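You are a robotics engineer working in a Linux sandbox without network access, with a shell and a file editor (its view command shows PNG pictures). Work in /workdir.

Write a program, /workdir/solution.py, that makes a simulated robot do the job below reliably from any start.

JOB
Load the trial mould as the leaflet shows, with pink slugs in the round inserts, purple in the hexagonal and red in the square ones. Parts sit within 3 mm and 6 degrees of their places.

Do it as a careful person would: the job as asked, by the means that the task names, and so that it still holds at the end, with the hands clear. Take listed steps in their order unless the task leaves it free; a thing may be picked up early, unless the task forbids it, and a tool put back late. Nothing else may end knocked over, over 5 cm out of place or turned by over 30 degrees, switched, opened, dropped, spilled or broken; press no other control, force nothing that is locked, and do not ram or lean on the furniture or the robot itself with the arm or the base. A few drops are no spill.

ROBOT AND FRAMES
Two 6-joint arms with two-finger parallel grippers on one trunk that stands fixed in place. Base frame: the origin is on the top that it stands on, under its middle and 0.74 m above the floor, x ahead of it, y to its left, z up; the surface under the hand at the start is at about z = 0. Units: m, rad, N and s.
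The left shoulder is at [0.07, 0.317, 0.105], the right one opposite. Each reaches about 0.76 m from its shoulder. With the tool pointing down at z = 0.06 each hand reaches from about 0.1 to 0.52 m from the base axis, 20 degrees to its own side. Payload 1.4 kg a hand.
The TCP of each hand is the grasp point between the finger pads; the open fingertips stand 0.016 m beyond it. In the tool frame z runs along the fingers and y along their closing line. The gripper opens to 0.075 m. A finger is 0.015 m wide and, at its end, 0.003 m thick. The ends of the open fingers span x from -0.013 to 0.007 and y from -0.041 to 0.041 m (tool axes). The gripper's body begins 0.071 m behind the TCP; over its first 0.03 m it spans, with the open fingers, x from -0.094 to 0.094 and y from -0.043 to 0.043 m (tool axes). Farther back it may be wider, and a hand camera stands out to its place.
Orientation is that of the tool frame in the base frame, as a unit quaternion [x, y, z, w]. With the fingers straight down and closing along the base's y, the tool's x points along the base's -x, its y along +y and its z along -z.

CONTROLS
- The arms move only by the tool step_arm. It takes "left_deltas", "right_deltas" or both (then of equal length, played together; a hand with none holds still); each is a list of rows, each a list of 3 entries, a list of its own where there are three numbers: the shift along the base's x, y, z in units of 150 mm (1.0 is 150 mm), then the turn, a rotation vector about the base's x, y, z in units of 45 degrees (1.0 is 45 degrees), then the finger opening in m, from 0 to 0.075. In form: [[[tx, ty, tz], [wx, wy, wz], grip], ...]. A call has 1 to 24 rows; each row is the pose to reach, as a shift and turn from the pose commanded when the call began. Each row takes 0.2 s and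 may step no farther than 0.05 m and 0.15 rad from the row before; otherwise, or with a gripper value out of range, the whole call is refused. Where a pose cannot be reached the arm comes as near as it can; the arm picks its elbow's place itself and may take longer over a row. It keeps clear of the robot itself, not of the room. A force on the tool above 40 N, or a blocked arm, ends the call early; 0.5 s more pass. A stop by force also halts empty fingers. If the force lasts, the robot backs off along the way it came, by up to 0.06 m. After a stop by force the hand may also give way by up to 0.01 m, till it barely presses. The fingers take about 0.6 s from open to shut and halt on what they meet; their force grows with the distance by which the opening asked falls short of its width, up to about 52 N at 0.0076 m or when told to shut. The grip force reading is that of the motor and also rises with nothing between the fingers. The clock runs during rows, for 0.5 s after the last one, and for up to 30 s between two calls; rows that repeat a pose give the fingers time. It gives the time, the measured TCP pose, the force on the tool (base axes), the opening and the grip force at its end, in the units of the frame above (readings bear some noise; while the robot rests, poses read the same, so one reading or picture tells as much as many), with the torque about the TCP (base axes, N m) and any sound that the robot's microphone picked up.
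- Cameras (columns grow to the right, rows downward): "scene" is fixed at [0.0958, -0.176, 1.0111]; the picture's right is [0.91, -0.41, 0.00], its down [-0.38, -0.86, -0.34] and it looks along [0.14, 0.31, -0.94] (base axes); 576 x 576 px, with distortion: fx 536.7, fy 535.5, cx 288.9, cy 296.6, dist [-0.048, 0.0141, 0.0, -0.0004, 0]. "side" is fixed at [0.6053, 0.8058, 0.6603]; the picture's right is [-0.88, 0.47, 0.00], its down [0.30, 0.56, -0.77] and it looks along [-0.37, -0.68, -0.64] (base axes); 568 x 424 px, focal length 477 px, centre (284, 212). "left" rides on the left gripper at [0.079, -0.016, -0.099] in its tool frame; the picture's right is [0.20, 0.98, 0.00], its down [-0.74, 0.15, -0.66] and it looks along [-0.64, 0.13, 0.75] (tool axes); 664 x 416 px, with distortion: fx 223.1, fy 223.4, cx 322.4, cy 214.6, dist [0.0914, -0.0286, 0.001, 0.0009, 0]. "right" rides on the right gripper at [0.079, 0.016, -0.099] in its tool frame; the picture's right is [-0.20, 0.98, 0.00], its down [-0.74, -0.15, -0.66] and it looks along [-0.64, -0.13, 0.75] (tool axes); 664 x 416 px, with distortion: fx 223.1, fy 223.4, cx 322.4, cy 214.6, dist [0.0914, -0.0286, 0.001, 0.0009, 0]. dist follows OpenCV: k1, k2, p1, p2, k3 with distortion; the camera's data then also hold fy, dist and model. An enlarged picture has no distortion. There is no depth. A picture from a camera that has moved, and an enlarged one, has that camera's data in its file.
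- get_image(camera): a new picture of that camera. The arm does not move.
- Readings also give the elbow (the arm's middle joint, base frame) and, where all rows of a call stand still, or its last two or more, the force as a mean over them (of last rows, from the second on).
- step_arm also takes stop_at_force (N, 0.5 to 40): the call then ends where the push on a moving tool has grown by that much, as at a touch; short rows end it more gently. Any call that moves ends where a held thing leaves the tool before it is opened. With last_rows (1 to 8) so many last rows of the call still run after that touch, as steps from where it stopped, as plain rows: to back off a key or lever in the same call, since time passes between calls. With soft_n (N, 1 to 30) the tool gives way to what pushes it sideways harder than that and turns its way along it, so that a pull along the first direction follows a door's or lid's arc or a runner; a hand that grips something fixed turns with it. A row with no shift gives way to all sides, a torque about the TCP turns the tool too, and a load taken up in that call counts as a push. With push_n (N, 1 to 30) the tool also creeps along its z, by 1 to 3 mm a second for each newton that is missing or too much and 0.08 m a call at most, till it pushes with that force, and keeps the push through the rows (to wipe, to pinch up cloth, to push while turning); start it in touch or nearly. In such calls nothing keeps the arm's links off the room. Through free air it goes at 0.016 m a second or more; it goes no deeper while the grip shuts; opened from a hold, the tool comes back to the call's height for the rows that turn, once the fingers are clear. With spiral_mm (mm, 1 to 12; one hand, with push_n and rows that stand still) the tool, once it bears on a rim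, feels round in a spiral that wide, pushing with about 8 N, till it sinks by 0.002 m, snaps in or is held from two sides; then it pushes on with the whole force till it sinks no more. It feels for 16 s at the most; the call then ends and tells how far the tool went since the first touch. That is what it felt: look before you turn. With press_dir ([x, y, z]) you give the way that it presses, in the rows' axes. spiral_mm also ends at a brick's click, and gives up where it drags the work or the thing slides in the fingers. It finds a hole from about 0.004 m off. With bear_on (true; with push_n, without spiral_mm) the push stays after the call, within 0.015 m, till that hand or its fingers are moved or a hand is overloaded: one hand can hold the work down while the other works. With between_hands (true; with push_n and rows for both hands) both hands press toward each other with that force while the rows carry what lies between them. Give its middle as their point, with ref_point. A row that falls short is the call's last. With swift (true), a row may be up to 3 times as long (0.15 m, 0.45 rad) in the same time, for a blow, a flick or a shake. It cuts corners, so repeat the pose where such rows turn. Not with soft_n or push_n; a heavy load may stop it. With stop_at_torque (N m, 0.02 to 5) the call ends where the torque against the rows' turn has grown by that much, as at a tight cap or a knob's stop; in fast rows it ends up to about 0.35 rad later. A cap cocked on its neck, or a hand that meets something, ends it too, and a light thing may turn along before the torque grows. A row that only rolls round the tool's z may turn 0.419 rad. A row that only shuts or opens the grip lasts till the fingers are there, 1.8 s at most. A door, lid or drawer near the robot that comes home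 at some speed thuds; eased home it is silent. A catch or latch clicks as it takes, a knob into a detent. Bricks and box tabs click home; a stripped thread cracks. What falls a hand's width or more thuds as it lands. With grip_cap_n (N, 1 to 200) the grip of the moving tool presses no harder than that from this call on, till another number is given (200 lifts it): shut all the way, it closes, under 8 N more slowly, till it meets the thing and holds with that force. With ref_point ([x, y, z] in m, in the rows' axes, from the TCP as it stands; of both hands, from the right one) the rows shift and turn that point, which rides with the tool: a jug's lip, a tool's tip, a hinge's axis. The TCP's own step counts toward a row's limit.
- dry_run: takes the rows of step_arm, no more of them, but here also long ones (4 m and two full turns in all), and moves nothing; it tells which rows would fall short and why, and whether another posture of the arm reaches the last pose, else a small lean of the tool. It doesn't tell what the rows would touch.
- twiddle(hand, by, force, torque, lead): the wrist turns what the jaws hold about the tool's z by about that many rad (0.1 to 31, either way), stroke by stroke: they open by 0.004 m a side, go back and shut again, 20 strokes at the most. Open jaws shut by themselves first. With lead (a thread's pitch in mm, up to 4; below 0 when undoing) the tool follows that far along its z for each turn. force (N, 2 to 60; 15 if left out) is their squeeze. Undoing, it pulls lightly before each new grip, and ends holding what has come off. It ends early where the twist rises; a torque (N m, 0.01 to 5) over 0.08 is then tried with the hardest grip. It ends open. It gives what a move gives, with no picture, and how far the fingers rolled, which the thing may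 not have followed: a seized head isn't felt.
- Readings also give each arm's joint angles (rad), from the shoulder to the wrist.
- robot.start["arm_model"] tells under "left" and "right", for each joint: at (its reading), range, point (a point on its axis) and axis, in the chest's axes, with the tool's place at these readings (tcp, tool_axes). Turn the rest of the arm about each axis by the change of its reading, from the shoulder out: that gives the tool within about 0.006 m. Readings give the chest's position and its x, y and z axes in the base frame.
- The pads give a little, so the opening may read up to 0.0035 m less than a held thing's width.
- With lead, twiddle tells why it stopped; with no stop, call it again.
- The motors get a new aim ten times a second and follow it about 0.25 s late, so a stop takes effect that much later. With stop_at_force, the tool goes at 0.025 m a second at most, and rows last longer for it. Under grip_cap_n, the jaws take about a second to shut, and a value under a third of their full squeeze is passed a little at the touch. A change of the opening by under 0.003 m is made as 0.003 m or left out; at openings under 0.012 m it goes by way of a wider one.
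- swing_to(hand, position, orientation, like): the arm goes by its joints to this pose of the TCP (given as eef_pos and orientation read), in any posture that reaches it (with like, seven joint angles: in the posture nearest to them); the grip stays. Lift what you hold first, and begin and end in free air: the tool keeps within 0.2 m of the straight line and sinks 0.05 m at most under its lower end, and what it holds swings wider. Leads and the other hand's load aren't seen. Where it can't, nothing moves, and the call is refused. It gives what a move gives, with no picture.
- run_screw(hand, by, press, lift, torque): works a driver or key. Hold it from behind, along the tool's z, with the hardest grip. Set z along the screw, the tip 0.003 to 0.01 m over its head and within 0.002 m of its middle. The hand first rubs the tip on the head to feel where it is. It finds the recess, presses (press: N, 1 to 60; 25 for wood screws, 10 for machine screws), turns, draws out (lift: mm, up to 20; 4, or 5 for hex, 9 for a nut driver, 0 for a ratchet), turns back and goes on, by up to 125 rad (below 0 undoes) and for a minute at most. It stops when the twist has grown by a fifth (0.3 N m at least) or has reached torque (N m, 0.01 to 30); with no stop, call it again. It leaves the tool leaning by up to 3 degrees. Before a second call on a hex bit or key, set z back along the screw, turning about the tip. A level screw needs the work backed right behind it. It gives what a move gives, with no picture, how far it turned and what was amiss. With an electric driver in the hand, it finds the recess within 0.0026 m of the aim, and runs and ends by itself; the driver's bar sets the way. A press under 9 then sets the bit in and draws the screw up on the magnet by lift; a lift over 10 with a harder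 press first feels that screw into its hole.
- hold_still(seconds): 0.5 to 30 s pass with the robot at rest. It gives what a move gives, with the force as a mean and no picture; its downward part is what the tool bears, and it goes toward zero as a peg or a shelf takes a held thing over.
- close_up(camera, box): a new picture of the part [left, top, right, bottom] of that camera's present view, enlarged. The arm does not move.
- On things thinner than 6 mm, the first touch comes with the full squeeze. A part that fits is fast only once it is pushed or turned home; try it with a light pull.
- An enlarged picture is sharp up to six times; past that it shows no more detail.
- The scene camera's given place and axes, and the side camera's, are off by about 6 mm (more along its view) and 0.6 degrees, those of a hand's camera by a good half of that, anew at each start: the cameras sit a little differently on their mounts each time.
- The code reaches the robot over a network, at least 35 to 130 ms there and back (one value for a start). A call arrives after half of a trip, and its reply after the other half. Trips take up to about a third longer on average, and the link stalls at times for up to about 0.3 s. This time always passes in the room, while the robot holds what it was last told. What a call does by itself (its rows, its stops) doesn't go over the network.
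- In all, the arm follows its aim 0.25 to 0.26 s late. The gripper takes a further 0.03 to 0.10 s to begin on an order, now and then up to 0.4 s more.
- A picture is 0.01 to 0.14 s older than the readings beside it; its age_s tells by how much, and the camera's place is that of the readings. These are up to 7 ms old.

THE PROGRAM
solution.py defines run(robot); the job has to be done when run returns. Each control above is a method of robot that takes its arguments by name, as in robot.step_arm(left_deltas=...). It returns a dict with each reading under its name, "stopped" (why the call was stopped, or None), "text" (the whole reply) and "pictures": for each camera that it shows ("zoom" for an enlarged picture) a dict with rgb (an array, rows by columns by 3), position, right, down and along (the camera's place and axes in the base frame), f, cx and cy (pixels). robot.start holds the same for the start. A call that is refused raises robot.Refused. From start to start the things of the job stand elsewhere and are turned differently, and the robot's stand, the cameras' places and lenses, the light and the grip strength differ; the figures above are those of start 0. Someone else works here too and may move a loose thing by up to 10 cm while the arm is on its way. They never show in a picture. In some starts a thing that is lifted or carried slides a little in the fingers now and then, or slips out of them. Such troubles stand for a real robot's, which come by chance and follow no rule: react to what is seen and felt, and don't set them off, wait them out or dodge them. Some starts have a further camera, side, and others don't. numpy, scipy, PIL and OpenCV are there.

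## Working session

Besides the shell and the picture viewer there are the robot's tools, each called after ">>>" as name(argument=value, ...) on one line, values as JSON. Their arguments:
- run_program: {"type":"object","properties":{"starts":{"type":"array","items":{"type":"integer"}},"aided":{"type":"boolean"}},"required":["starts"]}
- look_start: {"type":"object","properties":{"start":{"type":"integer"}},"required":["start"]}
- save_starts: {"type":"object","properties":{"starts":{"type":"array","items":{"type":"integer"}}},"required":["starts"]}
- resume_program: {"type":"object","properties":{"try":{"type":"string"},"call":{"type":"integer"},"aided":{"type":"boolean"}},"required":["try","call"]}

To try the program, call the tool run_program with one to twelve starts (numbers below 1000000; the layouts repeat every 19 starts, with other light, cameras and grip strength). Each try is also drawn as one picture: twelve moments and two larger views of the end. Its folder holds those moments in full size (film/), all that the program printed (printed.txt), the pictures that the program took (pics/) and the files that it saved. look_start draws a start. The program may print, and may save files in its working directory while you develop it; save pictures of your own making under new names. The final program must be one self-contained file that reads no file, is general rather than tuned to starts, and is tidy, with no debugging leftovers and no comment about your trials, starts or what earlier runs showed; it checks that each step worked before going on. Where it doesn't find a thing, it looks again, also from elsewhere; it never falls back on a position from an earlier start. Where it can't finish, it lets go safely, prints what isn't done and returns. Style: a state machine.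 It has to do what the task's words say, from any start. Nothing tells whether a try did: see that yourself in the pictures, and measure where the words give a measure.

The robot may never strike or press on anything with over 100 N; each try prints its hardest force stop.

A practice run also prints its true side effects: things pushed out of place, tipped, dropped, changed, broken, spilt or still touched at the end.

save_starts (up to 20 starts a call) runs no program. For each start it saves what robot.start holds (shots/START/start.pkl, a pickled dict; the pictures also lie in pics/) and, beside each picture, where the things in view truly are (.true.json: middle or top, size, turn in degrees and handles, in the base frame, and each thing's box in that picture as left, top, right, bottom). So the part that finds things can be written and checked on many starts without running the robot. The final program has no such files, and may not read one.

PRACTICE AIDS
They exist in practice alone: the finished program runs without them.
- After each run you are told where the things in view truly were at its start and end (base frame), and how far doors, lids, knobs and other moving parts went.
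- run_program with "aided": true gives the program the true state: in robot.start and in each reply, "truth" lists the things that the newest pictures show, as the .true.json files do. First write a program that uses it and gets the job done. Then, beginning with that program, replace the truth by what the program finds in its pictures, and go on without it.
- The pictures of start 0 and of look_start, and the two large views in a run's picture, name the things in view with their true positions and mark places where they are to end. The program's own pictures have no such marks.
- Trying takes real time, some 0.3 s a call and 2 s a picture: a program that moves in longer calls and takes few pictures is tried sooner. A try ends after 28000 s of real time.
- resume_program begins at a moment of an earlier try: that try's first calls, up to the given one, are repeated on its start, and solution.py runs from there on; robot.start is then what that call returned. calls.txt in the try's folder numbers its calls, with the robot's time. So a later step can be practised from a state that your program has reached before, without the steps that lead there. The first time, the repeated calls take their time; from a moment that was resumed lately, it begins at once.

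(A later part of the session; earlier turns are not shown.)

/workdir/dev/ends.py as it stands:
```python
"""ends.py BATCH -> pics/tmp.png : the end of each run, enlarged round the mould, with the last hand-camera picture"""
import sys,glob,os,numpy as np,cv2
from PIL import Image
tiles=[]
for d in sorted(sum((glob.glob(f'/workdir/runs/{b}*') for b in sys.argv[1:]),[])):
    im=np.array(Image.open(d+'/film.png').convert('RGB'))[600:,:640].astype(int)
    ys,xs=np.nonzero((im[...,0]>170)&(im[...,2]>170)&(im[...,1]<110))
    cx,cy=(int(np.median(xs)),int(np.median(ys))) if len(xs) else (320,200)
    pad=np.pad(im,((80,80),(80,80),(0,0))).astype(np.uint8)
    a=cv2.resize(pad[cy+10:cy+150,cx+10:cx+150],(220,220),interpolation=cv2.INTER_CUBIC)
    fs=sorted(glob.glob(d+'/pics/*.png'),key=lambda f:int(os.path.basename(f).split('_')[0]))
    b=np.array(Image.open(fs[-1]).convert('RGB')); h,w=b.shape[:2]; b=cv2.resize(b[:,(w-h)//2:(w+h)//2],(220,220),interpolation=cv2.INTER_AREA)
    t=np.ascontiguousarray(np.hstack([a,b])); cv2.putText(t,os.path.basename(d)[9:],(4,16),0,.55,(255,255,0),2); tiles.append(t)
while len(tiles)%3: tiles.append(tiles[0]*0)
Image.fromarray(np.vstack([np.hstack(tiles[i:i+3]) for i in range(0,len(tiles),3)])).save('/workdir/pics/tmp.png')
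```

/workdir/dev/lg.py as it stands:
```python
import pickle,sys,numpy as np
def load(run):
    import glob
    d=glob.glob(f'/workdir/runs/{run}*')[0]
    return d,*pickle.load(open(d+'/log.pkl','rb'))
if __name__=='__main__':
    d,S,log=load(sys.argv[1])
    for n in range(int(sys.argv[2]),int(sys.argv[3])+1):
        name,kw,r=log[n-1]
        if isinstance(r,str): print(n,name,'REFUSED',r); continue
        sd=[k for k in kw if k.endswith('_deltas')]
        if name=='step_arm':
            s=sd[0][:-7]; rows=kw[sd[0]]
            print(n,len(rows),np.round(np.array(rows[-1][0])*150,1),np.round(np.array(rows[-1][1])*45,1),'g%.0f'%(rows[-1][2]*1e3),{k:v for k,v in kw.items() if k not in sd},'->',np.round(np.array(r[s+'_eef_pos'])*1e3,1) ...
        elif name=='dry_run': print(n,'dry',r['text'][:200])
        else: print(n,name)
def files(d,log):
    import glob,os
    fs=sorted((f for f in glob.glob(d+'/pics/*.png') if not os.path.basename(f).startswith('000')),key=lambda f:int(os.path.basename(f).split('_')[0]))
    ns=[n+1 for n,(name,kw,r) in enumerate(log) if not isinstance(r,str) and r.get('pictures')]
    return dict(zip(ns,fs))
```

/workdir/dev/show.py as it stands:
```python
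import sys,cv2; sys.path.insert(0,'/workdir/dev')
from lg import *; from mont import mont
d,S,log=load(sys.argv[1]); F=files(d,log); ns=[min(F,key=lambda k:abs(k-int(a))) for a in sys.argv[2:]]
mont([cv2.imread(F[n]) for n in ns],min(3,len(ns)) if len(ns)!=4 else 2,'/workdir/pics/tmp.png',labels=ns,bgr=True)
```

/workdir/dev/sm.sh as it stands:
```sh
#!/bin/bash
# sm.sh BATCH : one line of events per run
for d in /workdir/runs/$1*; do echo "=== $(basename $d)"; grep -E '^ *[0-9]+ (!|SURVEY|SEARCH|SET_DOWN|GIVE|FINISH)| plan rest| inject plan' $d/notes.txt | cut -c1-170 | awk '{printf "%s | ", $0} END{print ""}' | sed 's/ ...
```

>>> run_program(starts=[400,401,402,403,404,405,406,407,408,409,410,411])

```text
start 400: the program ran to its end; ended at 703 s after 676 calls; force stops 0; side effects: none; picture: runs/027_start400/film.png
truly, at the start (base frame, m): mould base middle [0.245, -0.332, 0.014], turned -92.0 degrees; round insert middle [0.25, -0.136, 0.014], turned -75.0 degrees; silicone slug middle [0.104, -0.648, 0.015], turned -91.0 degrees; hexagonal insert middle [0.168, -0.084, 0.014], turned -62.0 degrees; round insert middle [0.268, -0.028, 0.014], turned -100.0 degrees; silicone slug middle [0.155, -0.595, 0.015], turned -91.0 degrees; silicone slug middle [0.107, -0.54, 0.015], turned -91.0 degrees; square insert middle [0.135, -0.236, 0.014], turned -73.0 degrees; silicone slug middle [0.154, -0.649, 0.015], turned -91.0 degrees; square insert middle [0.13, -0.158, 0.014], turned -122.0 degrees; silicone slug middle [0.105, -0.594, 0.015], turned -91.0 degrees; guide pin middle [0.418, -0.101, 0.041], turned -94.0 degrees; hexagonal insert middle [0.248, -0.188, 0.014], turned -93.0 degrees; guide pin middle [0.415, -0.148,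 0.041], turned -94.0 degrees; guide pin middle [0.411, -0.196, 0.041], turned -94.0 degrees; guide pin middle [0.408, -0.244, 0.041], turned -94.0 degrees
truly, at the end (base frame, m): mould base middle [0.245, -0.332, 0.014], turned -92.0 degrees; round insert middle [0.219, -0.281, 0.028], turned -159.0 degrees; silicone slug middle [0.276, -0.283, 0.041], turned -19.0 degrees; hexagonal insert middle [0.273, -0.333, 0.028], turned -152.0 degrees; round insert middle [0.275, -0.283, 0.028], turned -156.0 degrees; silicone slug middle [0.274, -0.332, 0.041], turned -20.0 degrees; silicone slug middle [0.218, -0.332, 0.041], turned -64.0 degrees; square insert middle [0.216, -0.382, 0.028], turned 178.0 degrees; silicone slug middle [0.272, -0.383, 0.041], turned -32.0 degrees; square insert middle [0.272, -0.383, 0.028], turned 88.0 degrees; silicone slug middle [0.217, -0.382, 0.041], turned -63.0 degrees; guide pin middle [0.298, -0.248, 0.041], turned -97.0 degrees; hexagonal insert middle [0.217, -0.332, 0.028], turned 148.0 degrees; guide pin middle [0.293, -0.42, 0.041], turned -128.0 degrees; guide pin middle [0.193, -0.417, 0.041], turned -165.0 degrees; guide pin middle [0.198, -0.245, 0.041], turned -126.0 degrees
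676 calls, 1176 s, 2 remarks
382 ! PICK: the pink slug is not where it was
497 ! PICK: the guide pin has left the fingers

start 401: the program ran to its end; ended at 718 s after 640 calls; force stops 0; side effects: none; picture: runs/027_start401/film.png
truly, at the start (base frame, m): mould base middle [0.224, -0.355, 0.014], turned -94.0 degrees; round insert middle [0.211, -0.136, 0.014], turned -92.0 degrees; silicone slug middle [0.16, -0.642, 0.015], turned -96.0 degrees; hexagonal insert middle [0.169, -0.016, 0.014], turned -53.0 degrees; round insert middle [0.29, -0.044, 0.014], turned -113.0 degrees; silicone slug middle [0.215, -0.593, 0.015], turned -96.0 degrees; silicone slug middle [0.171, -0.534, 0.015], turned -96.0 degrees; square insert middle [0.274, -0.109, 0.014], turned -103.0 degrees; silicone slug middle [0.21, -0.647, 0.015], turned -96.0 degrees; square insert middle [0.147, -0.134, 0.014], turned -74.0 degrees; silicone slug middle [0.166, -0.588, 0.015], turned -96.0 degrees; guide pin middle [0.38, -0.139, 0.041], turned -68.0 degrees; hexagonal insert middle [0.27, -0.212, 0.014], turned -108.0 degrees; guide pin middle [0.397, -0.183, 0.041], turned -68.0 degrees; guide pin middle [0.415, -0.228, 0.041], turned -68.0 degrees; guide pin middle [0.433, -0.273, 0.041], turned -68.0 degrees
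truly, at the end (base frame, m): mould base middle [0.224, -0.355, 0.014], turned -94.0 degrees; round insert middle [0.2, -0.304, 0.028], turned -175.0 degrees; silicone slug middle [0.255, -0.307, 0.041], turned -26.0 degrees; hexagonal insert middle [0.252, -0.358, 0.028], turned -154.0 degrees; round insert middle [0.255, -0.308, 0.028], turned -163.0 degrees; silicone slug middle [0.251, -0.357, 0.041], turned -55.0 degrees; silicone slug middle [0.196, -0.353, 0.041], turned -85.0 degrees; square insert middle [0.248, -0.407, 0.028], turned 176.0 degrees; silicone slug middle [0.248, -0.407, 0.041], turned -54.0 degrees; square insert middle [0.192, -0.403, 0.028], turned 86.0 degrees; silicone slug middle [0.193, -0.402, 0.041], turned -100.0 degrees; guide pin middle [0.168, -0.438, 0.041], turned 179.0 degrees; hexagonal insert middle [0.196, -0.353, 0.028], turned 146.0 degrees; guide pin middle [0.18, -0.266, 0.041], turned -109.0 degrees; guide pin middle [0.267, -0.445, 0.041], turned -113.0 degrees; guide pin middle [0.28, -0.274, 0.041], turned -71.0 degrees
640 calls, 1223 s, 1 remarks
193 ! PICK: the square insert is not where it was

start 402: the program ran to its end; ended at 742 s after 688 calls; force stops 0; side effects: none; picture: runs/027_start402/film.png
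truly, at the start (base frame, m): mould base middle [0.213, -0.347, 0.014], turned -77.0 degrees; round insert middle [0.113, -0.199, 0.014], turned -78.0 degrees; silicone slug middle [0.158, -0.634, 0.015], turned -101.0 degrees; hexagonal insert middle [0.12, -0.056, 0.014], turned -76.0 degrees; round insert middle [0.182, -0.124, 0.014], turned -128.0 degrees; silicone slug middle [0.217, -0.591, 0.015], turned -101.0 degrees; silicone slug middle [0.179, -0.528, 0.015], turned -101.0 degrees; square insert middle [0.339, -0.115, 0.014], turned -56.0 degrees; silicone slug middle [0.207, -0.644, 0.015], turned -101.0 degrees; square insert middle [0.25, -0.107, 0.014], turned -123.0 degrees; silicone slug middle [0.168, -0.581, 0.015], turned -101.0 degrees; guide pin middle [0.448, -0.028, 0.041], turned -100.0 degrees; hexagonal insert middle [0.32, -0.201, 0.014], turned -94.0 degrees; guide pin middle [0.439, -0.075, 0.041], turned -100.0 degrees; guide pin middle [0.431, -0.123, 0.041], turned -100.0 degrees; guide pin middle [0.422, -0.17, 0.041], turned -100.0 degrees
truly, at the end (base frame, m): mould base middle [0.213, -0.347, 0.014], turned -77.0 degrees; round insert middle [0.175, -0.305, 0.028], turned -136.0 degrees; silicone slug middle [0.229, -0.292, 0.041], turned -42.0 degrees; hexagonal insert middle [0.186, -0.354, 0.028], turned 163.0 degrees; round insert middle [0.229, -0.293, 0.028], turned 166.0 degrees; silicone slug middle [0.239, -0.341, 0.041], turned -59.0 degrees; silicone slug middle [0.186, -0.354, 0.041], turned -104.0 degrees; square insert middle [0.252, -0.39, 0.028], turned -77.0 degrees; silicone slug middle [0.253, -0.39, 0.041], turned -75.0 degrees; square insert middle [0.198, -0.403, 0.028], turned 103.0 degrees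; silicone slug middle [0.199, -0.403, 0.041], turned -104.0 degrees; guide pin middle [0.243, -0.252, 0.041], turned -119.0 degrees; hexagonal insert middle [0.24, -0.341, 0.028], turned -137.0 degrees; guide pin middle [0.282, -0.42, 0.041], turned 134.0 degrees; guide pin middle [0.185, -0.443, 0.041], turned 153.0 degrees; guide pin middle [0.145, -0.275, 0.041], turned 86.0 degrees
688 calls, 1218 s, 3 remarks
254 ! PICK: the round insert has left the fingers
548 ! ALIGN: the guide pin has slid in the fingers
647 ! CARRY: the thermometer has left the fingers

start 403: the program ran to its end; ended at 635 s after 576 calls; force stops 0; side effects: none; picture: runs/027_start403/film.png
truly, at the start (base frame, m): mould base middle [0.246, -0.359, 0.014], turned -89.0 degrees; round insert middle [0.2, -0.196, 0.014], turned -66.0 degrees; silicone slug middle [0.189, -0.66, 0.015], turned -78.0 degrees; hexagonal insert middle [0.099, -0.116, 0.014], turned -47.0 degrees; round insert middle [0.273, -0.054, 0.014], turned -87.0 degrees; silicone slug middle [0.227, -0.597, 0.015], turned -78.0 degrees; silicone slug middle [0.166, -0.555, 0.015], turned -78.0 degrees; square insert middle [0.253, -0.118, 0.014], turned -95.0 degrees; silicone slug middle [0.238, -0.65, 0.015], turned -78.0 degrees; square insert middle [0.141, -0.209, 0.014], turned -75.0 degrees; silicone slug middle [0.178, -0.608, 0.015], turned -78.0 degrees; guide pin middle [0.381, -0.106, 0.041], turned -70.0 degrees; hexagonal insert middle [0.295, -0.178, 0.014], turned -94.0 degrees; guide pin middle [0.397, -0.151, 0.041], turned -70.0 degrees; guide pin middle [0.414, -0.196, 0.041], turned -70.0 degrees; guide pin middle [0.43, -0.241, 0.041], turned -70.0 degrees
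truly, at the end (base frame, m): mould base middle [0.246, -0.359, 0.014], turned -89.0 degrees; round insert middle [0.218, -0.309, 0.028], turned -95.0 degrees; silicone slug middle [0.274, -0.308, 0.041], turned -4.0 degrees; hexagonal insert middle [0.218, -0.359, 0.028], turned 151.0 degrees; round insert middle [0.274, -0.309, 0.028], turned -152.0 degrees; silicone slug middle [0.274, -0.359, 0.041], turned -36.0 degrees; silicone slug middle [0.218, -0.359, 0.041], turned -46.0 degrees; square insert middle [0.275, -0.409, 0.028], turned -90.0 degrees; silicone slug middle [0.275, -0.408, 0.041], turned -49.0 degrees; square insert middle [0.218, -0.409, 0.028], turned -180.0 degrees; silicone slug middle [0.219, -0.409, 0.041], turned -35.0 degrees; guide pin middle [0.197, -0.446, 0.041], turned -144.0 degrees; hexagonal insert middle [0.275, -0.358, 0.028], turned -89.0 degrees; guide pin middle [0.196, -0.273, 0.041], turned -113.0 degrees; guide pin middle [0.297, -0.444, 0.041], turned -118.0 degrees; guide pin middle [0.295, -0.272, 0.041], turned -68.0 degrees
576 calls, 1061 s, 0 remarks

start 404: the program ran to its end; ended at 714 s after 621 calls; force stops 0; side effects: none; picture: runs/027_start404/film.png
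truly, at the start (base frame, m): mould base middle [0.217, -0.353, 0.014], turned -107.0 degrees; round insert middle [0.199, -0.19, 0.014], turned -103.0 degrees; silicone slug middle [0.137, -0.665, 0.015], turned -111.0 degrees; hexagonal insert middle [0.191, -0.051, 0.014], turned -46.0 degrees; round insert middle [0.267, -0.055, 0.014], turned -85.0 degrees; silicone slug middle [0.203, -0.633, 0.015], turned -111.0 degrees; silicone slug middle [0.176, -0.564, 0.015], turned -111.0 degrees; square insert middle [0.282, -0.133, 0.014], turned -79.0 degrees; silicone slug middle [0.184, -0.683, 0.015], turned -111.0 degrees; square insert middle [0.109, -0.163, 0.014], turned -82.0 degrees; silicone slug middle [0.156, -0.615, 0.015], turned -111.0 degrees; guide pin middle [0.453, -0.171, 0.041], turned -106.0 degrees; hexagonal insert middle [0.278, -0.19, 0.014], turned -83.0 degrees; guide pin middle [0.439, -0.217, 0.041], turned -106.0 degrees; guide pin middle [0.425, -0.263, 0.041], turned -106.0 degrees; guide pin middle [0.412, -0.309, 0.041], turned -106.0 degrees
truly, at the end (base frame, m): mould base middle [0.217, -0.353, 0.014], turned -107.0 degrees; round insert middle [0.205, -0.296, 0.028], turned -135.0 degrees; silicone slug middle [0.257, -0.313, 0.041], turned -40.0 degrees; hexagonal insert middle [0.244, -0.361, 0.028], turned -107.0 degrees; round insert middle [0.258, -0.313, 0.028], turned -137.0 degrees; silicone slug middle [0.244, -0.361, 0.041], turned -70.0 degrees; silicone slug middle [0.19, -0.345, 0.041], turned -115.0 degrees; square insert middle [0.229, -0.408, 0.028], turned -107.0 degrees; silicone slug middle [0.228, -0.409, 0.041], turned -85.0 degrees; square insert middle [0.175, -0.392, 0.028], turned -107.0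 degrees; silicone slug middle [0.175, -0.393, 0.041], turned -114.0 degrees; guide pin middle [0.29, -0.285, 0.041], turned -130.0 degrees; hexagonal insert middle [0.19, -0.345, 0.028], turned -167.0 degrees; guide pin middle [0.239, -0.45, 0.041], turned -152.0 degrees; guide pin middle [0.194, -0.256, 0.041], turned -134.0 degrees; guide pin middle [0.144, -0.42, 0.041], turned 158.0 degrees
621 calls, 1145 s, 1 remarks
 84 ! PICK: the round insert has left the fingers

start 405: the program ran to its end; ended at 704 s after 580 calls; force stops 0; side effects: none; picture: runs/027_start405/film.png
truly, at the start (base frame, m): mould base middle [0.23, -0.365, 0.014], turned -91.0 degrees; round insert middle [0.197, -0.141, 0.014], turned -100.0 degrees; silicone slug middle [0.167, -0.644, 0.015], turned -115.0 degrees; hexagonal insert middle [0.067, -0.105, 0.014], turned -103.0 degrees; round insert middle [0.263, -0.056, 0.014], turned -104.0 degrees; silicone slug middle [0.235, -0.616, 0.015], turned -115.0 degrees; silicone slug middle [0.212, -0.546, 0.015], turned -115.0 degrees; square insert middle [0.305, -0.129, 0.014], turned -52.0 degrees; silicone slug middle [0.212, -0.665, 0.015], turned -115.0 degrees; square insert middle [0.123, -0.098, 0.014], turned -124.0 degrees; silicone slug middle [0.189, -0.595, 0.015], turned -115.0 degrees; guide pin middle [0.442, -0.009, 0.041], turned -101.0 degrees; hexagonal insert middle [0.401, -0.32, 0.014], turned -61.0 degrees; guide pin middle [0.433, -0.056, 0.041], turned -101.0 degrees; guide pin middle [0.424, -0.103, 0.041], turned -101.0 degrees; guide pin middle [0.415, -0.15, 0.041], turned -101.0 degrees
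truly, at the end (base frame, m): mould base middle [0.23, -0.365, 0.014], turned -91.0 degrees; round insert middle [0.203, -0.315, 0.028], turned 170.0 degrees; silicone slug middle [0.26, -0.315, 0.041], turned -52.0 degrees; hexagonal insert middle [0.202, -0.364, 0.028], turned 29.0 degrees; round insert middle [0.259, -0.316, 0.028], turned -159.0 degrees; silicone slug middle [0.202, -0.364, 0.041], turned -115.0 degrees; square insert middle [0.257, -0.415, 0.028], turned -91.0 degrees; silicone slug middle [0.201, -0.414, 0.041], turned -102.0 degrees; square insert middle [0.201, -0.415, 0.028], turned 179.0 degrees; silicone slug middle [0.257, -0.416, 0.041], turned -73.0 degrees; guide pin middle [0.278, -0.452, 0.041], turned -24.0 degrees; hexagonal insert middle [0.257, -0.366, 0.028], turned -31.0 degrees; guide pin middle [0.281, -0.28, 0.041], turned -100.0 degrees; guide pin middle [0.178, -0.45, 0.041], turned 148.0 degrees; guide pin middle [0.181, -0.278, 0.041], turned -74.0 degrees; silicone slug middle [0.203, -0.315, 0.041], turned -90.0 degrees
580 calls, 1142 s, 0 remarks

start 406: the program ran to its end; ended at 720 s after 622 calls; force stops 0; side effects: none; picture: runs/027_start406/film.png
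truly, at the start (base frame, m): mould base middle [0.281, -0.307, 0.014], turned -83.0 degrees; round insert middle [0.163, -0.257, 0.014], turned -80.0 degrees; silicone slug middle [0.191, -0.585, 0.015], turned -107.0 degrees; hexagonal insert middle [0.13, -0.049, 0.014], turned -47.0 degrees; round insert middle [0.453, 0.01, 0.014], turned -104.0 degrees; silicone slug middle [0.254, -0.548, 0.015], turned -107.0 degrees; silicone slug middle [0.222, -0.482, 0.015], turned -107.0 degrees; square insert middle [0.365, -0.069, 0.014], turned -50.0 degrees; silicone slug middle [0.239, -0.599, 0.015], turned -107.0 degrees; square insert middle [0.195, -0.075, 0.014], turned -117.0 degrees; silicone slug middle [0.206, -0.533, 0.015], turned -107.0 degrees; guide pin middle [0.467, -0.096, 0.041], turned -93.0 degrees; hexagonal insert middle [0.269, -0.12, 0.014], turned -119.0 degrees; guide pin middle [0.464, -0.144, 0.041], turned -93.0 degrees; guide pin middle [0.462, -0.192, 0.041], turned -93.0 degrees; guide pin middle [0.459, -0.24, 0.041], turned -93.0 degrees
truly, at the end (base frame, m): mould base middle [0.281, -0.307, 0.014], turned -83.0 degrees; round insert middle [0.247, -0.26, 0.028], turned -41.0 degrees; silicone slug middle [0.303, -0.254, 0.041], turned -39.0 degrees; hexagonal insert middle [0.253, -0.31, 0.028], turned -143.0 degrees; round insert middle [0.303, -0.254, 0.028], turned -145.0 degrees; silicone slug middle [0.309, -0.303, 0.041], turned -56.0 degrees; silicone slug middle [0.253, -0.31, 0.041], turned -73.0 degrees; square insert middle [0.315, -0.353, 0.028], turned -83.0 degrees; silicone slug middle [0.316, -0.353, 0.041], turned -53.0 degrees; square insert middle [0.259, -0.36, 0.028], turned -174.0 degrees; guide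 pin middle [0.321, -0.216, 0.041], turned -100.0 degrees; hexagonal insert middle [0.309, -0.303, 0.028], turned -143.0 degrees; guide pin middle [0.341, -0.386, 0.041], turned -67.0 degrees; guide pin middle [0.241, -0.398, 0.041], turned -73.0 degrees; guide pin middle [0.221, -0.227, 0.041], turned -100.0 degrees; silicone slug middle [0.247, -0.26, 0.041], turned -57.0 degrees
622 calls, 1132 s, 1 remarks
577 ! PICK: the thermometer has left the fingers

start 407: the program ran to its end; ended at 750 s after 659 calls; force stops 0; side effects: none; picture: runs/027_start407/film.png
truly, at the start (base frame, m): mould base middle [0.238, 0.362, 0.014], turned -93.0 degrees; round insert middle [0.259, 0.567, 0.014], turned -78.0 degrees; silicone slug middle [0.12, 0.041, 0.015], turned -83.0 degrees; hexagonal insert middle [0.075, 0.637, 0.014], turned -42.0 degrees; round insert middle [0.289, 0.689, 0.014], turned -79.0 degrees; silicone slug middle [0.163, 0.1, 0.015], turned -83.0 degrees; silicone slug middle [0.107, 0.148, 0.015], turned -83.0 degrees; square insert middle [0.148, 0.499, 0.014], turned -87.0 degrees; silicone slug middle [0.17, 0.047, 0.015], turned -83.0 degrees; square insert middle [0.072, 0.495, 0.014], turned -122.0 degrees; silicone slug middle [0.113, 0.094, 0.015], turned -83.0 degrees; guide pin middle [0.448, 0.631, 0.041], turned -101.0 degrees; hexagonal insert middle [0.295, 0.512, 0.014], turned -102.0 degrees; guide pin middle [0.439, 0.584, 0.041], turned -101.0 degrees; guide pin middle [0.43, 0.537, 0.041], turned -101.0 degrees; guide pin middle [0.421, 0.49, 0.041], turned -101.0 degrees
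truly, at the end (base frame, m): mould base middle [0.238, 0.362, 0.014], turned -93.0 degrees; round insert middle [0.213, 0.413, 0.028], turned -100.0 degrees; silicone slug middle [0.269, 0.41, 0.041], turned 19.0 degrees; round insert middle [0.269, 0.41, 0.028], turned 87.0 degrees; silicone slug middle [0.264, 0.36, 0.041], turned -10.0 degrees; silicone slug middle [0.21, 0.363, 0.041], turned 95.0 degrees; square insert middle [0.263, 0.31, 0.028], turned 177.0 degrees; silicone slug middle [0.263, 0.31, 0.041], turned -25.0 degrees; silicone slug middle [0.206, 0.313, 0.041], turned 35.0 degrees; guide pin middle [0.283, 0.273, 0.041], turned -100.0 degrees; hexagonal insert middle [0.21, 0.363, 0.028], turned -93.0 degrees; guide pin middle [0.293, 0.445, 0.041], turned -124.0 degrees; guide pin middle [0.193, 0.45, 0.041], turned -83.0 degrees; guide pin middle [0.183, 0.278, 0.041], turned -105.0 degrees; silicone slug middle [0.213, 0.413, 0.041], turned -12.0 degrees; top plate middle [0.238, 0.361, 0.07], turned -93.0 degrees
659 calls, 1229 s, 1 remarks
273 ! PICK: the square insert is not where it was

start 408: the program ran to its end; ended at 644 s after 593 calls; force stops 0; side effects: none; picture: runs/027_start408/film.png
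truly, at the start (base frame, m): mould base middle [0.222, -0.339, 0.014], turned -103.0 degrees; round insert middle [0.195, -0.184, 0.014], turned -113.0 degrees; silicone slug middle [0.166, -0.654, 0.015], turned -77.0 degrees; hexagonal insert middle [0.151, -0.045, 0.014], turned -90.0 degrees; round insert middle [0.334, -0.012, 0.014], turned -64.0 degrees; silicone slug middle [0.202, -0.59, 0.015], turned -77.0 degrees; silicone slug middle [0.141, -0.548, 0.015], turned -77.0 degrees; square insert middle [0.339, -0.212, 0.014], turned -99.0 degrees; silicone slug middle [0.215, -0.642, 0.015], turned -77.0 degrees; square insert middle [0.32, -0.118, 0.014], turned -96.0 degrees; silicone slug middle [0.154, -0.601, 0.015], turned -77.0 degrees; guide pin middle [0.458, -0.095, 0.041], turned -96.0 degrees; hexagonal insert middle [0.28, -0.191, 0.014], turned -87.0 degrees; guide pin middle [0.453, -0.142, 0.041], turned -96.0 degrees; guide pin middle [0.447, -0.19, 0.041], turned -96.0 degrees; guide pin middle [0.442, -0.238, 0.041], turned -96.0 degrees
truly, at the end (base frame, m): mould base middle [0.222, -0.339, 0.014], turned -103.0 degrees; round insert middle [0.206, -0.284, 0.028], turned -155.0 degrees; silicone slug middle [0.26, -0.297, 0.041], turned -3.0 degrees; hexagonal insert middle [0.249, -0.345, 0.028], turned -163.0 degrees; round insert middle [0.26, -0.296, 0.028], turned -110.0 degrees; silicone slug middle [0.249, -0.345, 0.041], turned -31.0 degrees; square insert middle [0.183, -0.382, 0.028], turned 167.0 degrees; silicone slug middle [0.239, -0.394, 0.041], turned -46.0 degrees; square insert middle [0.239, -0.394, 0.028], turned -103.0 degrees; guide pin middle [0.289, -0.266, 0.041], turned -94.0 degrees; hexagonal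 insert middle [0.195, -0.333, 0.028], turned -43.0 degrees; guide pin middle [0.252, -0.434, 0.041], turned -128.0 degrees; guide pin middle [0.192, -0.244, 0.041], turned -128.0 degrees; guide pin middle [0.154, -0.412, 0.041], turned 159.0 degrees; top plate middle [0.221, -0.339, 0.07], turned -103.0 degrees; dial thermometer middle [0.221, -0.338, 0.084], turned -80.0 degrees
593 calls, 1112 s, 0 remarks

start 409: the program ran to its end; ended at 626 s after 564 calls; force stops 0; side effects: none; picture: runs/027_start409/film.png
truly, at the start (base frame, m): mould base middle [0.222, -0.349, 0.014], turned -92.0 degrees; round insert middle [0.211, -0.205, 0.014], turned -73.0 degrees; silicone slug middle [0.132, -0.655, 0.015], turned -82.0 degrees; hexagonal insert middle [0.13, -0.049, 0.014], turned -70.0 degrees; round insert middle [0.262, -0.042, 0.014], turned -109.0 degrees; silicone slug middle [0.174, -0.595, 0.015], turned -82.0 degrees; silicone slug middle [0.117, -0.548, 0.015], turned -82.0 degrees; square insert middle [0.253, -0.123, 0.014], turned -79.0 degrees; silicone slug middle [0.181, -0.649, 0.015], turned -82.0 degrees; square insert middle [0.15, -0.212, 0.014], turned -89.0 degrees; silicone slug middle [0.124, -0.602, 0.015], turned -82.0 degrees; guide pin middle [0.432, -0.038, 0.041], turned -112.0 degrees; hexagonal insert middle [0.279, -0.216, 0.014], turned -89.0 degrees; guide pin middle [0.414, -0.082, 0.041], turned -112.0 degrees; guide pin middle [0.396, -0.127, 0.041], turned -112.0 degrees; guide pin middle [0.378, -0.172, 0.041], turned -112.0 degrees
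truly, at the end (base frame, m): mould base middle [0.222, -0.349, 0.014], turned -92.0 degrees; round insert middle [0.196, -0.298, 0.028], turned -109.0 degrees; silicone slug middle [0.252, -0.3, 0.041], turned -14.0 degrees; hexagonal insert middle [0.25, -0.35, 0.028], turned 147.0 degrees; round insert middle [0.251, -0.3, 0.028], turned -174.0 degrees; silicone slug middle [0.25, -0.351, 0.041], turned -42.0 degrees; silicone slug middle [0.194, -0.347, 0.041], turned -58.0 degrees; square insert middle [0.248, -0.4, 0.028], turned -92.0 degrees; silicone slug middle [0.249, -0.4, 0.041], turned -40.0 degrees; square insert middle [0.192, -0.398, 0.028], turned -92.0 degrees; silicone slug middle [0.192, -0.398, 0.041], turned -69.0 degrees; guide pin middle [0.275, -0.265, 0.041], turned -126.0 degrees; hexagonal insert middle [0.194, -0.348, 0.028], turned -152.0 degrees; guide pin middle [0.268, -0.437, 0.041], turned -164.0 degrees; guide pin middle [0.168, -0.433, 0.041], turned 141.0 degrees; guide pin middle [0.175, -0.261, 0.041], turned -142.0 degrees
564 calls, 1035 s, 0 remarks

start 410: the program ran to its end; ended at 1152 s after 1040 calls; force stops 0; side effects: none; picture: runs/027_start410/film.png
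truly, at the start (base frame, m): mould base middle [0.215, -0.36, 0.014], turned -84.0 degrees; round insert middle [0.179, -0.152, 0.014], turned -66.0 degrees; silicone slug middle [0.128, -0.666, 0.015], turned -87.0 degrees; hexagonal insert middle [0.115, -0.047, 0.014], turned -107.0 degrees; round insert middle [0.266, -0.017, 0.014], turned -64.0 degrees; silicone slug middle [0.176, -0.609, 0.015], turned -87.0 degrees; silicone slug middle [0.123, -0.558, 0.015], turned -87.0 degrees; square insert middle [0.273, -0.117, 0.014], turned -90.0 degrees; silicone slug middle [0.178, -0.663, 0.015], turned -87.0 degrees; square insert middle [0.124, -0.118, 0.014], turned -73.0 degrees; silicone slug middle [0.126, -0.612, 0.015], turned -87.0 degrees; guide pin middle [0.394, -0.05, 0.041], turned -103.0 degrees; hexagonal insert middle [0.367, -0.315, 0.014], turned -103.0 degrees; guide pin middle [0.383, -0.097, 0.041], turned -103.0 degrees; guide pin middle [0.372, -0.144, 0.041], turned -103.0 degrees; guide pin middle [0.362, -0.191, 0.041], turned -103.0 degrees
truly, at the end (base frame, m): mould base middle [0.215, -0.36, 0.014], turned -84.0 degrees; round insert middle [0.182, -0.313, 0.028], turned -162.0 degrees; silicone slug middle [0.237, -0.307, 0.041], turned -53.0 degrees; hexagonal insert middle [0.187, -0.363, 0.028], turned 96.0 degrees; round insert middle [0.238, -0.307, 0.028], turned -140.0 degrees; silicone slug middle [0.242, -0.356, 0.041], turned -35.0 degrees; silicone slug middle [0.187, -0.362, 0.041], turned -81.0 degrees; square insert middle [0.249, -0.406, 0.028], turned -84.0 degrees; silicone slug middle [0.25, -0.407, 0.041], turned -35.0 degrees; square insert middle [0.193, -0.413, 0.028], turned 96.0 degrees; silicone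 slug middle [0.194, -0.413, 0.041], turned -79.0 degrees; guide pin middle [0.274, -0.44, 0.041], turned -172.0 degrees; hexagonal insert middle [0.243, -0.357, 0.028], turned -143.0 degrees; guide pin middle [0.175, -0.451, 0.041], turned 158.0 degrees; guide pin middle [0.255, -0.269, 0.041], turned -139.0 degrees; guide pin middle [0.156, -0.28, 0.041], turned 160.0 degrees
1040 calls, 1730 s, 5 remarks
509 ! PICK: the guide pin is not where it was
551 ! PICK: the guide pin is not where it was
641 ! PICK: the guide pin is not where it was
790 ! ALIGN: the mould is not where it was
892 ! ALIGN: the mould is not where it was

start 411: the program ran to its end; ended at 761 s after 651 calls; force stops 0; side effects: none; picture: runs/027_start411/film.png
truly, at the start (base frame, m): mould base middle [0.228, -0.36, 0.014], turned -96.0 degrees; round insert middle [0.164, -0.194, 0.014], turned -72.0 degrees; silicone slug middle [0.175, -0.654, 0.015], turned -96.0 degrees; hexagonal insert middle [0.182, -0.099, 0.014], turned -56.0 degrees; round insert middle [0.272, -0.068, 0.014], turned -77.0 degrees; silicone slug middle [0.231, -0.606, 0.015], turned -96.0 degrees; silicone slug middle [0.187, -0.546, 0.015], turned -96.0 degrees; square insert middle [0.291, -0.125, 0.014], turned -95.0 degrees; silicone slug middle [0.224, -0.659, 0.015], turned -96.0 degrees; square insert middle [0.081, -0.151, 0.014], turned -127.0 degrees; silicone slug middle [0.181, -0.6, 0.015], turned -96.0 degrees; guide pin middle [0.435, -0.017, 0.041], turned -102.0 degrees; hexagonal insert middle [0.356, -0.292, 0.014], turned -63.0 degrees; guide pin middle [0.425, -0.064, 0.041], turned -102.0 degrees; guide pin middle [0.414, -0.111, 0.041], turned -102.0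 degrees; guide pin middle [0.404, -0.158, 0.041], turned -102.0 degrees
truly, at the end (base frame, m): mould base middle [0.228, -0.36, 0.014], turned -96.0 degrees; round insert middle [0.206, -0.308, 0.028], turned -106.0 degrees; silicone slug middle [0.26, -0.314, 0.041], turned -26.0 degrees; hexagonal insert middle [0.2, -0.358, 0.028], turned -157.0 degrees; round insert middle [0.261, -0.314, 0.028], turned -130.0 degrees; silicone slug middle [0.257, -0.364, 0.041], turned -57.0 degrees; silicone slug middle [0.201, -0.358, 0.041], turned -85.0 degrees; square insert middle [0.25, -0.414, 0.028], turned -96.0 degrees; silicone slug middle [0.251, -0.413, 0.041], turned -72.0 degrees; square insert middle [0.195, -0.407, 0.028], turned 174.0 degrees; silicone slug middle [0.195, -0.407, 0.041], turned -102.0 degrees; guide pin middle [0.268, -0.451, 0.041], turned -169.0 degrees; hexagonal insert middle [0.256, -0.364, 0.028], turned -97.0 degrees; guide pin middle [0.287, -0.281, 0.041], turned -123.0 degrees; guide pin middle [0.169, -0.44, 0.041], turned 143.0 degrees; guide pin middle [0.188, -0.269, 0.041], turned -159.0 degrees
651 calls, 1321 s, 0 remarks
```

```bash
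cd /workdir; python dev/ends.py 027; bash dev/sm.sh 027
```

```text
=== 027_start400
 26 SURVEY t=33 | 382 ! PICK: the pink slug is not where it was | 403 SEARCH pink slug t=799 | 497 ! PICK: the guide pin has left the fingers | 527 SEARCH guide pin t=962 | 675 FINISH thermometer t=1174 | 
=== 027_start401
 26 SURVEY t=48 | 193 ! PICK: the square insert is not where it was | 210 SEARCH square insert t=535 | 639 FINISH thermometer t=1220 | 
=== 027_start402
 26 SURVEY t=34 | 254 ! PICK: the round insert has left the fingers | 269 SEARCH round insert t=600 | 548 ! ALIGN: the guide pin has slid in the fingers | 647 ! CARRY: the thermometer has left the fingers | 657 SEARCH thermometer t=1168 | 687 FINISH thermometer t=1215 | 
=== 027_start403
 26 SURVEY t=49 | 575 FINISH thermometer t=1057 | 
=== 027_start404
 26 SURVEY t=48 | 84 ! PICK: the round insert has left the fingers | 113 SEARCH round insert t=233 | 620 FINISH thermometer t=1143 | 
=== 027_start405
 26 SURVEY t=41 | 579 FINISH thermometer t=1140 | 
=== 027_start406
 26 SURVEY t=44 | 577 ! PICK: the thermometer has left the fingers | 587 SEARCH thermometer t=1073 | 621 FINISH thermometer t=1129 | 
=== 027_start407
 26 SURVEY t=42 | 273 ! PICK: the square insert is not where it was | 287 SEARCH square insert t=659 | 658 FINISH thermometer t=1226 | 
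=== 027_start408
 26 SURVEY t=39 | 592 FINISH thermometer t=1110 | 
=== 027_start409
 26 SURVEY t=39 | 563 FINISH thermometer t=1031 | 
=== 027_start410
 26 SURVEY t=38 | 509 ! PICK: the guide pin is not where it was | 536 SEARCH guide pin t=1075 | 551 ! PICK: the guide pin is not where it was | 579 SURVEY t=1136 | 641 ! PICK: the guide pin is not where it was | 669 SEARCH guide pin t=1264 | 790 ! ALIGN: the mould is not where it was | 791 SET_DOWN lid t=1413 | 825 SURVEY t=1452 | 892 ! ALIGN: the mould is not where it was | 893 SET_DOWN lid t=1551 | 928 SURVEY t=1591 | 1039 FINISH thermometer t=1728 | 
=== 027_start411
 26 SURVEY t=37 | 101 SURVEY t=222 | 650 FINISH thermometer t=1319 | 
```

View /workdir/pics/tmp.png

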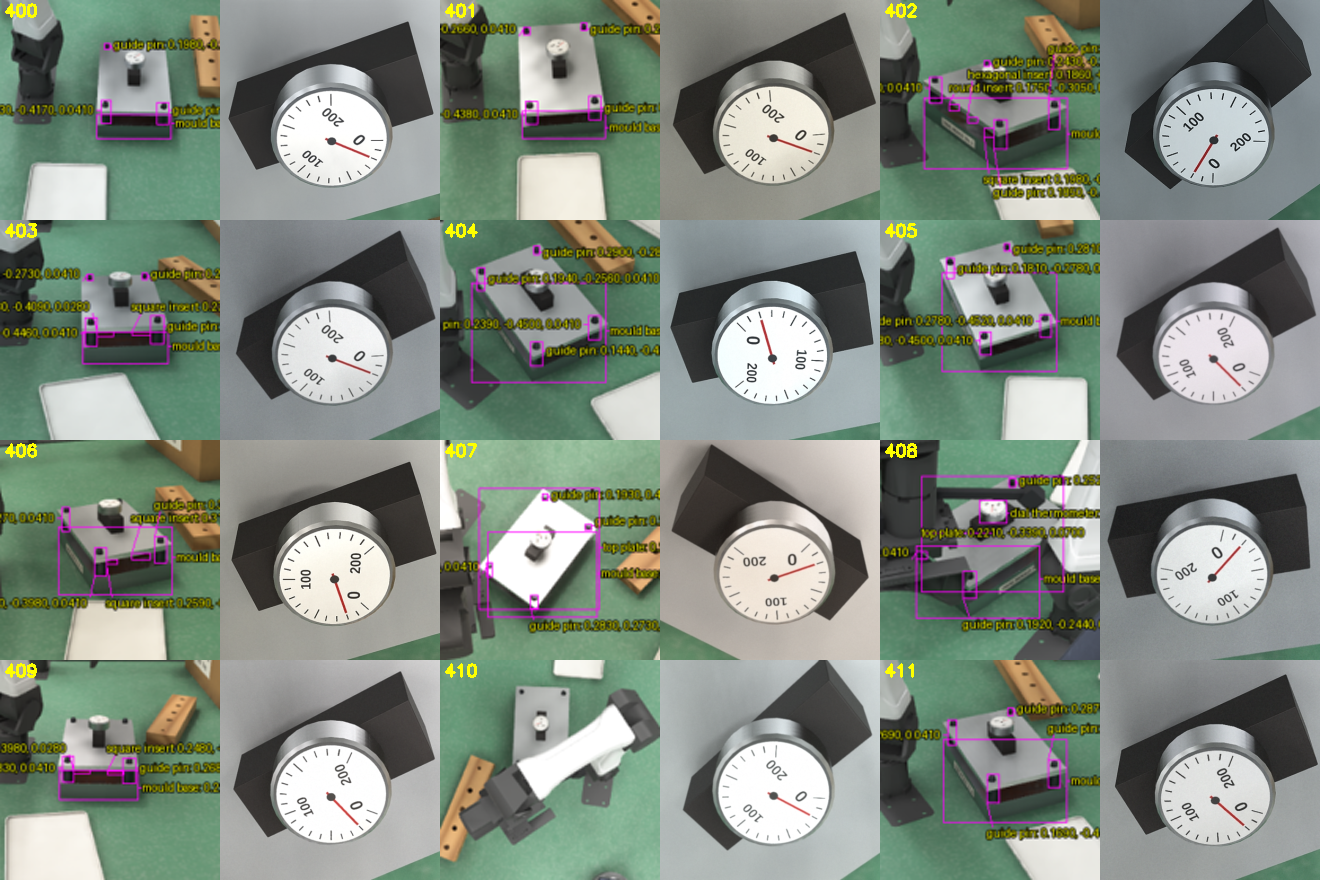

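```bash
cd /workdir && grep -E "pick guide|hold lid|sight mould|recognise guide pin q0.[6-9]| ! |miss|plan" runs/027_start410/notes.txt | awk '$1>=490' | cut -c1-130 | head -120; grep -E "recognise guide pin q0.[6-9]" runs/027_start410/notes.txt | head -8
```

```text
494  sight mould q0.65 s0.34 c0.00 at(202 -361 0.1|0.4) d(0.6 -1.7 0.1|0.4 -0.3)
494  miss 17.401
497  sight mould q0.63 s0.33 c0.00 at(201 -360 0.5|0.2) d(-0.7 0.7 0.5|0.2 -0.1)
497  miss 1.9303
507  plan seatings (0, 0) 10.0 10.2587
509  pick guide pin q0.75 s0.56 c0.13 at(361 -144 12.6|0.5) d(-3.5 -2.8 -0.4|0.2 -1.1)
509 ! PICK: the guide pin is not where it was
513  sight mould q0.64 s0.84 c0.00 at(202 -361 -0.1|0.1) d(0.4 -0.3 -0.1|0.1 -0.0)
531  sight mould q0.64 s0.87 c0.00 at(202 -360 0.0|0.1) d(0.6 0.3 0.1|0.2 0.5)
536  sight mould q0.64 s0.78 c0.00 at(202 -359 0.1|0.3) d(0.2 1.1 0.1|0.4 -0.2)
540  recognise guide pin q0.80 s0.56 c0.23 at(361 -143 12.5|0.4)
541  recognise guide pin q0.79 s0.56 c0.22 at(362 -143 12.4|0.6)
545  recognise guide pin q0.79 s0.56 c0.34 at(361 -141 12.6|0.5)
547  plan seatings (0, 0) 10.0 10.5259
549  pick guide pin q0.78 s0.57 c0.30 at(361 -145 12.8|0.3) d(0.1 -3.4 0.2|0.2 0.8)
551  pick guide pin q0.75 s0.57 c0.19 at(361 -145 12.6|0.3) d(-0.5 0.0 -0.3|0.3 0.6)
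551 ! PICK: the guide pin is not where it was
555  sight mould q0.64 s0.84 c0.00 at(202 -360 -0.3|0.2) d(-0.5 -1.1 -0.3|0.2 -0.2)
573  sight mould q0.63 s0.87 c0.00 at(202 -361 -0.1|0.2) d(0.2 -0.3 0.3|0.4 0.4)
578  sight mould q0.64 s0.77 c0.00 at(202 -359 0.2|0.3) d(0.5 1.2 0.2|0.4 -0.5)
586  recognise guide pin q0.85 s0.56 c0.09 at(350 -189 10.0|0.3)
595  recognise guide pin q0.86 s0.60 c0.18 at(350 -191 10.8|0.2)
596  recognise guide pin q0.84 s0.64 c0.23 at(360 -144 10.9|0.2)
598  recognise guide pin q0.84 s0.63 c0.19 at(361 -143 10.2|0.3)
619  recognise guide pin q0.82 s0.70 c0.18 at(351 -190 12.8|0.3)
622  recognise guide pin q0.81 s0.72 c0.23 at(362 -143 12.9|0.3)
633  recognise guide pin q0.86 s0.61 c0.42 at(361 -141 11.0|0.1)
634  recognise guide pin q0.87 s0.62 c0.62 at(350 -188 10.9|0.3)
639  plan seatings (0, 0) 10.0 9.9467
641  pick guide pin q0.76 s0.57 c0.17 at(361 -143 12.3|0.3) d(-0.0 -1.9 1.3|0.3 -0.4)
641 ! PICK: the guide pin is not where it was
645  sight mould q0.64 s0.84 c0.00 at(202 -360 -0.4|0.2) d(-0.8 -0.3 -0.4|0.2 0.1)
663  sight mould q0.63 s0.87 c0.00 at(202 -360 -0.4|0.1) d(0.1 -0.7 -0.0|0.3 0.2)
669  sight mould q0.64 s0.77 c0.00 at(202 -360 0.1|0.3) d(0.3 1.0 0.5|0.4 -0.3)
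673  recognise guide pin q0.82 s0.57 c0.23 at(362 -143 12.4|0.4)
674  recognise guide pin q0.80 s0.57 c0.23 at(362 -143 12.2|0.4)
678  recognise guide pin q0.84 s0.70 c0.24 at(361 -142 12.7|0.3)
679  recognise guide pin q0.81 s0.57 c0.20 at(362 -141 12.2|0.6)
683  recognise guide pin q0.79 s0.59 c0.16 at(361 -144 12.3|0.3)
684  recognise guide pin q0.80 s0.63 c0.25 at(361 -144 12.5|0.4)
688  recognise guide pin q0.76 s0.74 c0.22 at(361 -142 12.9|0.3)
689  recognise guide pin q0.75 s0.74 c0.21 at(361 -142 12.9|0.3)
693  recognise guide pin q0.88 s0.73 c0.72 at(361 -142 13.6|0.6)
695  plan seatings (0, 0) 10.0 10.2912
697  pick guide pin q0.78 s0.70 c0.24 at(360 -143 13.0|0.3) d(-1.2 -1.1 -0.6|0.3 0.0)
699  pick guide pin q0.76 s0.57 c0.24 at(360 -143 12.4|0.3) d(0.2 -0.1 -0.6|0.2 -1.0)
709  sight mould q0.61 s0.81 c0.00 at(203 -360 -0.1|0.2) d(1.0 -0.6 -0.1|0.2 -0.1)
709  miss 18.275
712  sight mould q0.60 s0.74 c0.00 at(202 -360 -0.5|0.4) d(-1.4 -0.3 -0.5|0.4 0.1)
712  miss 4.1135
715  sight mould q0.61 s0.74 c0.00 at(202 -359 -0.2|0.4) d(0.1 1.2 -0.2|0.4 0.2)
715  miss 1.8928
724  plan seatings (0, 0) 5.0 4.8535
726  pick guide pin q0.75 s0.56 c0.41 at(349 -191 12.1|0.2) d(-1.5 -2.7 1.1|0.5 0.2)
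728  pick guide pin q0.72 s0.70 c0.52 at(349 -191 12.5|0.4) d(0.3 0.3 0.4|0.2 -0.6)
737  sight mould q0.58 s0.64 c0.00 at(200 -359 -0.9|0.3) d(-1.4 -0.1 -0.9|0.3 -0.0)
737  miss 20.7666
740  sight mould q0.60 s0.44 c0.00 at(199 -360 -1.0|0.4) d(-1.1 -0.5 -1.0|0.4 -0.2)
740  miss 2.3243
750  sight mould q0.64 s0.80 c0.00 at(202 -360 -0.4|0.3) d(2.6 -0.4 -0.4|0.3 0.1)
768  sight mould q0.64 s0.83 c0.00 at(202 -360 -0.3|0.1) d(-0.0 -0.3 0.1|0.4 0.2)
772  plan seatings (0, 0) 5.0 4.9554
780  hold lid q0.67 s0.74 c0.00 at(379 -529 83.0|0.6) d(-0.3 0.5 0.1|0.3 0.1)
784  hold lid q0.74 s0.74 c0.00 at(211 -359 91.0|0.4) d(-0.0 0.0 -0.0|0.0 0.0)
784  sight mould q0.53 s0.09 c0.00 at(202 -360 0.3|0.1) d(0.4 -0.0 0.3|0.1 0.0)
784  miss 10.3132
786  hold lid q0.72 s0.74 c0.00 at(203 -361 74.9|0.4) d(0.0 0.0 -0.0|0.0 -0.0)
786  sight mould q0.46 s0.06 c0.00 at(211 -359 0.1|0.0) d(9.2 1.5 0.1|0.0 -1.0)
786  miss 10.3419
788  hold lid q0.77 s0.74 c0.00 at(212 -359 73.2|0.2) d(0.0 -0.1 0.0|0.1 0.0)
788  sight mould q0.42 s0.06 c0.00 at(220 -358 0.1|0.0) d(9.0 1.4 0.1|0.0 0.2)
788  miss 9.016
790  hold lid q0.78 s0.74 c0.00 at(219 -358 74.3|0.1) d(-0.0 -0.0 0.0|0.0 -0.0)
790  sight mould q0.35 s0.06 c0.00 at(227 -355 -0.0|0.0) d(6.3 2.7 -0.0|0.0 -0.6)
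790 ! ALIGN: the mould is not where it was
801  sight mould q0.27 s0.81 c0.00 at(207 -360 -0.0|0.3) d(-13.5 -2.2 -0.0|0.3 0.0)
819  sight mould q0.62 s0.84 c0.00 at(202 -360 0.0|0.1) d(0.7 0.1 0.2|0.3 0.2)
824  sight mould q0.63 s0.75 c0.00 at(202 -360 -0.3|0.3) d(0.4 0.5 -0.3|0.3 -0.3)
869  recognise guide pin q0.77 s0.79 c0.34 at(242 -266 14.0|0.6)
874  plan seatings (0, 0) 5.0 5.4019
883  hold lid q0.67 s0.74 c0.00 at(172 -95 87.0|0.7) d(-0.6 -0.6 0.2|0.0 -0.2)
886  hold lid q0.74 s0.74 c0.00 at(210 -364 89.5|0.5) d(0.0 -0.1 -0.1|0.1 0.0)
886  sight mould q0.55 s0.09 c0.00 at(202 -360 -0.0|0.1) d(-0.8 -0.8 -0.0|0.1 0.4)
886  miss 11.5906
888  hold lid q0.73 s0.74 c0.00 at(200 -359 73.6|0.3) d(0.0 0.0 -0.0|0.0 -0.0)
888  sight mould q0.45 s0.06 c0.00 at(209 -358 0.1|0.0) d(7.8 2.2 0.1|0.0 0.1)
888  miss 9.3076
890  hold lid q0.76 s0.74 c0.00 at(209 -357 73.7|0.3) d(0.0 0.0 0.0|0.0 0.0)
890  sight mould q0.41 s0.06 c0.00 at(218 -356 0.0|0.0) d(8.7 1.7 0.0|0.0 -0.3)
890  miss 9.503
892  hold lid q0.76 s0.74 c0.00 at(219 -357 74.2|0.4) d(-0.0 0.0 0.0|0.0 -0.0)
892  sight mould q0.35 s0.06 c0.00 at(226 -351 -0.1|0.0) d(7.7 5.6 -0.1|0.0 -0.7)
892 ! ALIGN: the mould is not where it was
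903  sight mould q0.28 s0.82 c0.00 at(207 -360 -0.2|1.2) d(-11.4 -3.5 -0.2|1.2 -0.0)
921  sight mould q0.61 s0.85 c0.00 at(202 -360 -0.2|0.2) d(0.6 0.2 0.0|0.3 0.3)
927  sight mould q0.64 s0.76 c0.00 at(202 -360 -0.2|0.4) d(0.4 0.4 0.0|0.5 -0.4)
974  recognise guide pin q0.74 s0.79 c0.40 at(241 -266 14.6|0.8)
986  plan seatings (0, 0) 15.0 15.7575
988  pick guide pin q0.85 s0.58 c0.26 at(243 -270 12.0|0.2) d(2.2 -3.7 -2.7|0.8 -1.5)
990  plan seatings (0, 0) 5.0 5.4223
1000  hold lid q0.67 s0.74 c0.00 at(172 -93 85.5|0.6) d(-0.8 -0.4 -0.1|0.2 -0.0)
1003  hold lid q0.74 s0.74 c0.00 at(212 -367 89.7|0.6) d(0.0 -0.1 -0.1|0.1 -0.0)
1003  sight mould q0.50 s0.08 c0.00 at(202 -361 -0.2|0.0) d(-0.5 -0.9 -0.2|0.0 0.3)
1003  miss 13.8033
1005  hold lid q0.71 s0.74 c0.00 at(202 -360 75.1|0.5) d(-0.0 -0.0 0.0|0.0 -0.0)
1005  sight mould q0.62 s0.09 c0.00 at(202 -361 0.1|0.1) d(0.1 -0.1 0.1|0.1 0.0)
1005  miss 1.3069
1013  plan seatings (0, 0) 10.0 10.4012
1025  miss 3.9198
1028  miss 2.6507
1031  miss 0.207
1038  sight mould q0.83 s0.72 c0.00 at(201 -359 0.2|0.3) d(-1.3 1.0 0.2|0.3 0.0)
 31  recognise guide pin q0.85 s0.59 c0.28 at(370 -94 11.7|0.3)
 32  recognise guide pin q0.86 s0.61 c0.31 at(380 -47 12.0|0.4)
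 33  recognise guide pin q0.84 s0.59 c0.27 at(371 -93 10.5|0.3)
 34  recognise guide pin q0.85 s0.33 c0.31 at(358 -142 12.6|0.3)
 54  recognise guide pin q0.84 s0.64 c0.19 at(351 -189 11.1|0.3)
 55  recognise guide pin q0.83 s0.28 c0.13 at(361 -142 11.5|0.1)
 56  recognise guide pin q0.86 s0.64 c0.54 at(351 -189 11.3|0.2)
104  recognise guide pin q0.84 s0.57 c0.23 at(364 -143 12.3|0.3)
```

```bash
cd /workdir && python dev/show.py 027_start410 509 551 641 790 892 1000
```

```text
(no output)
```

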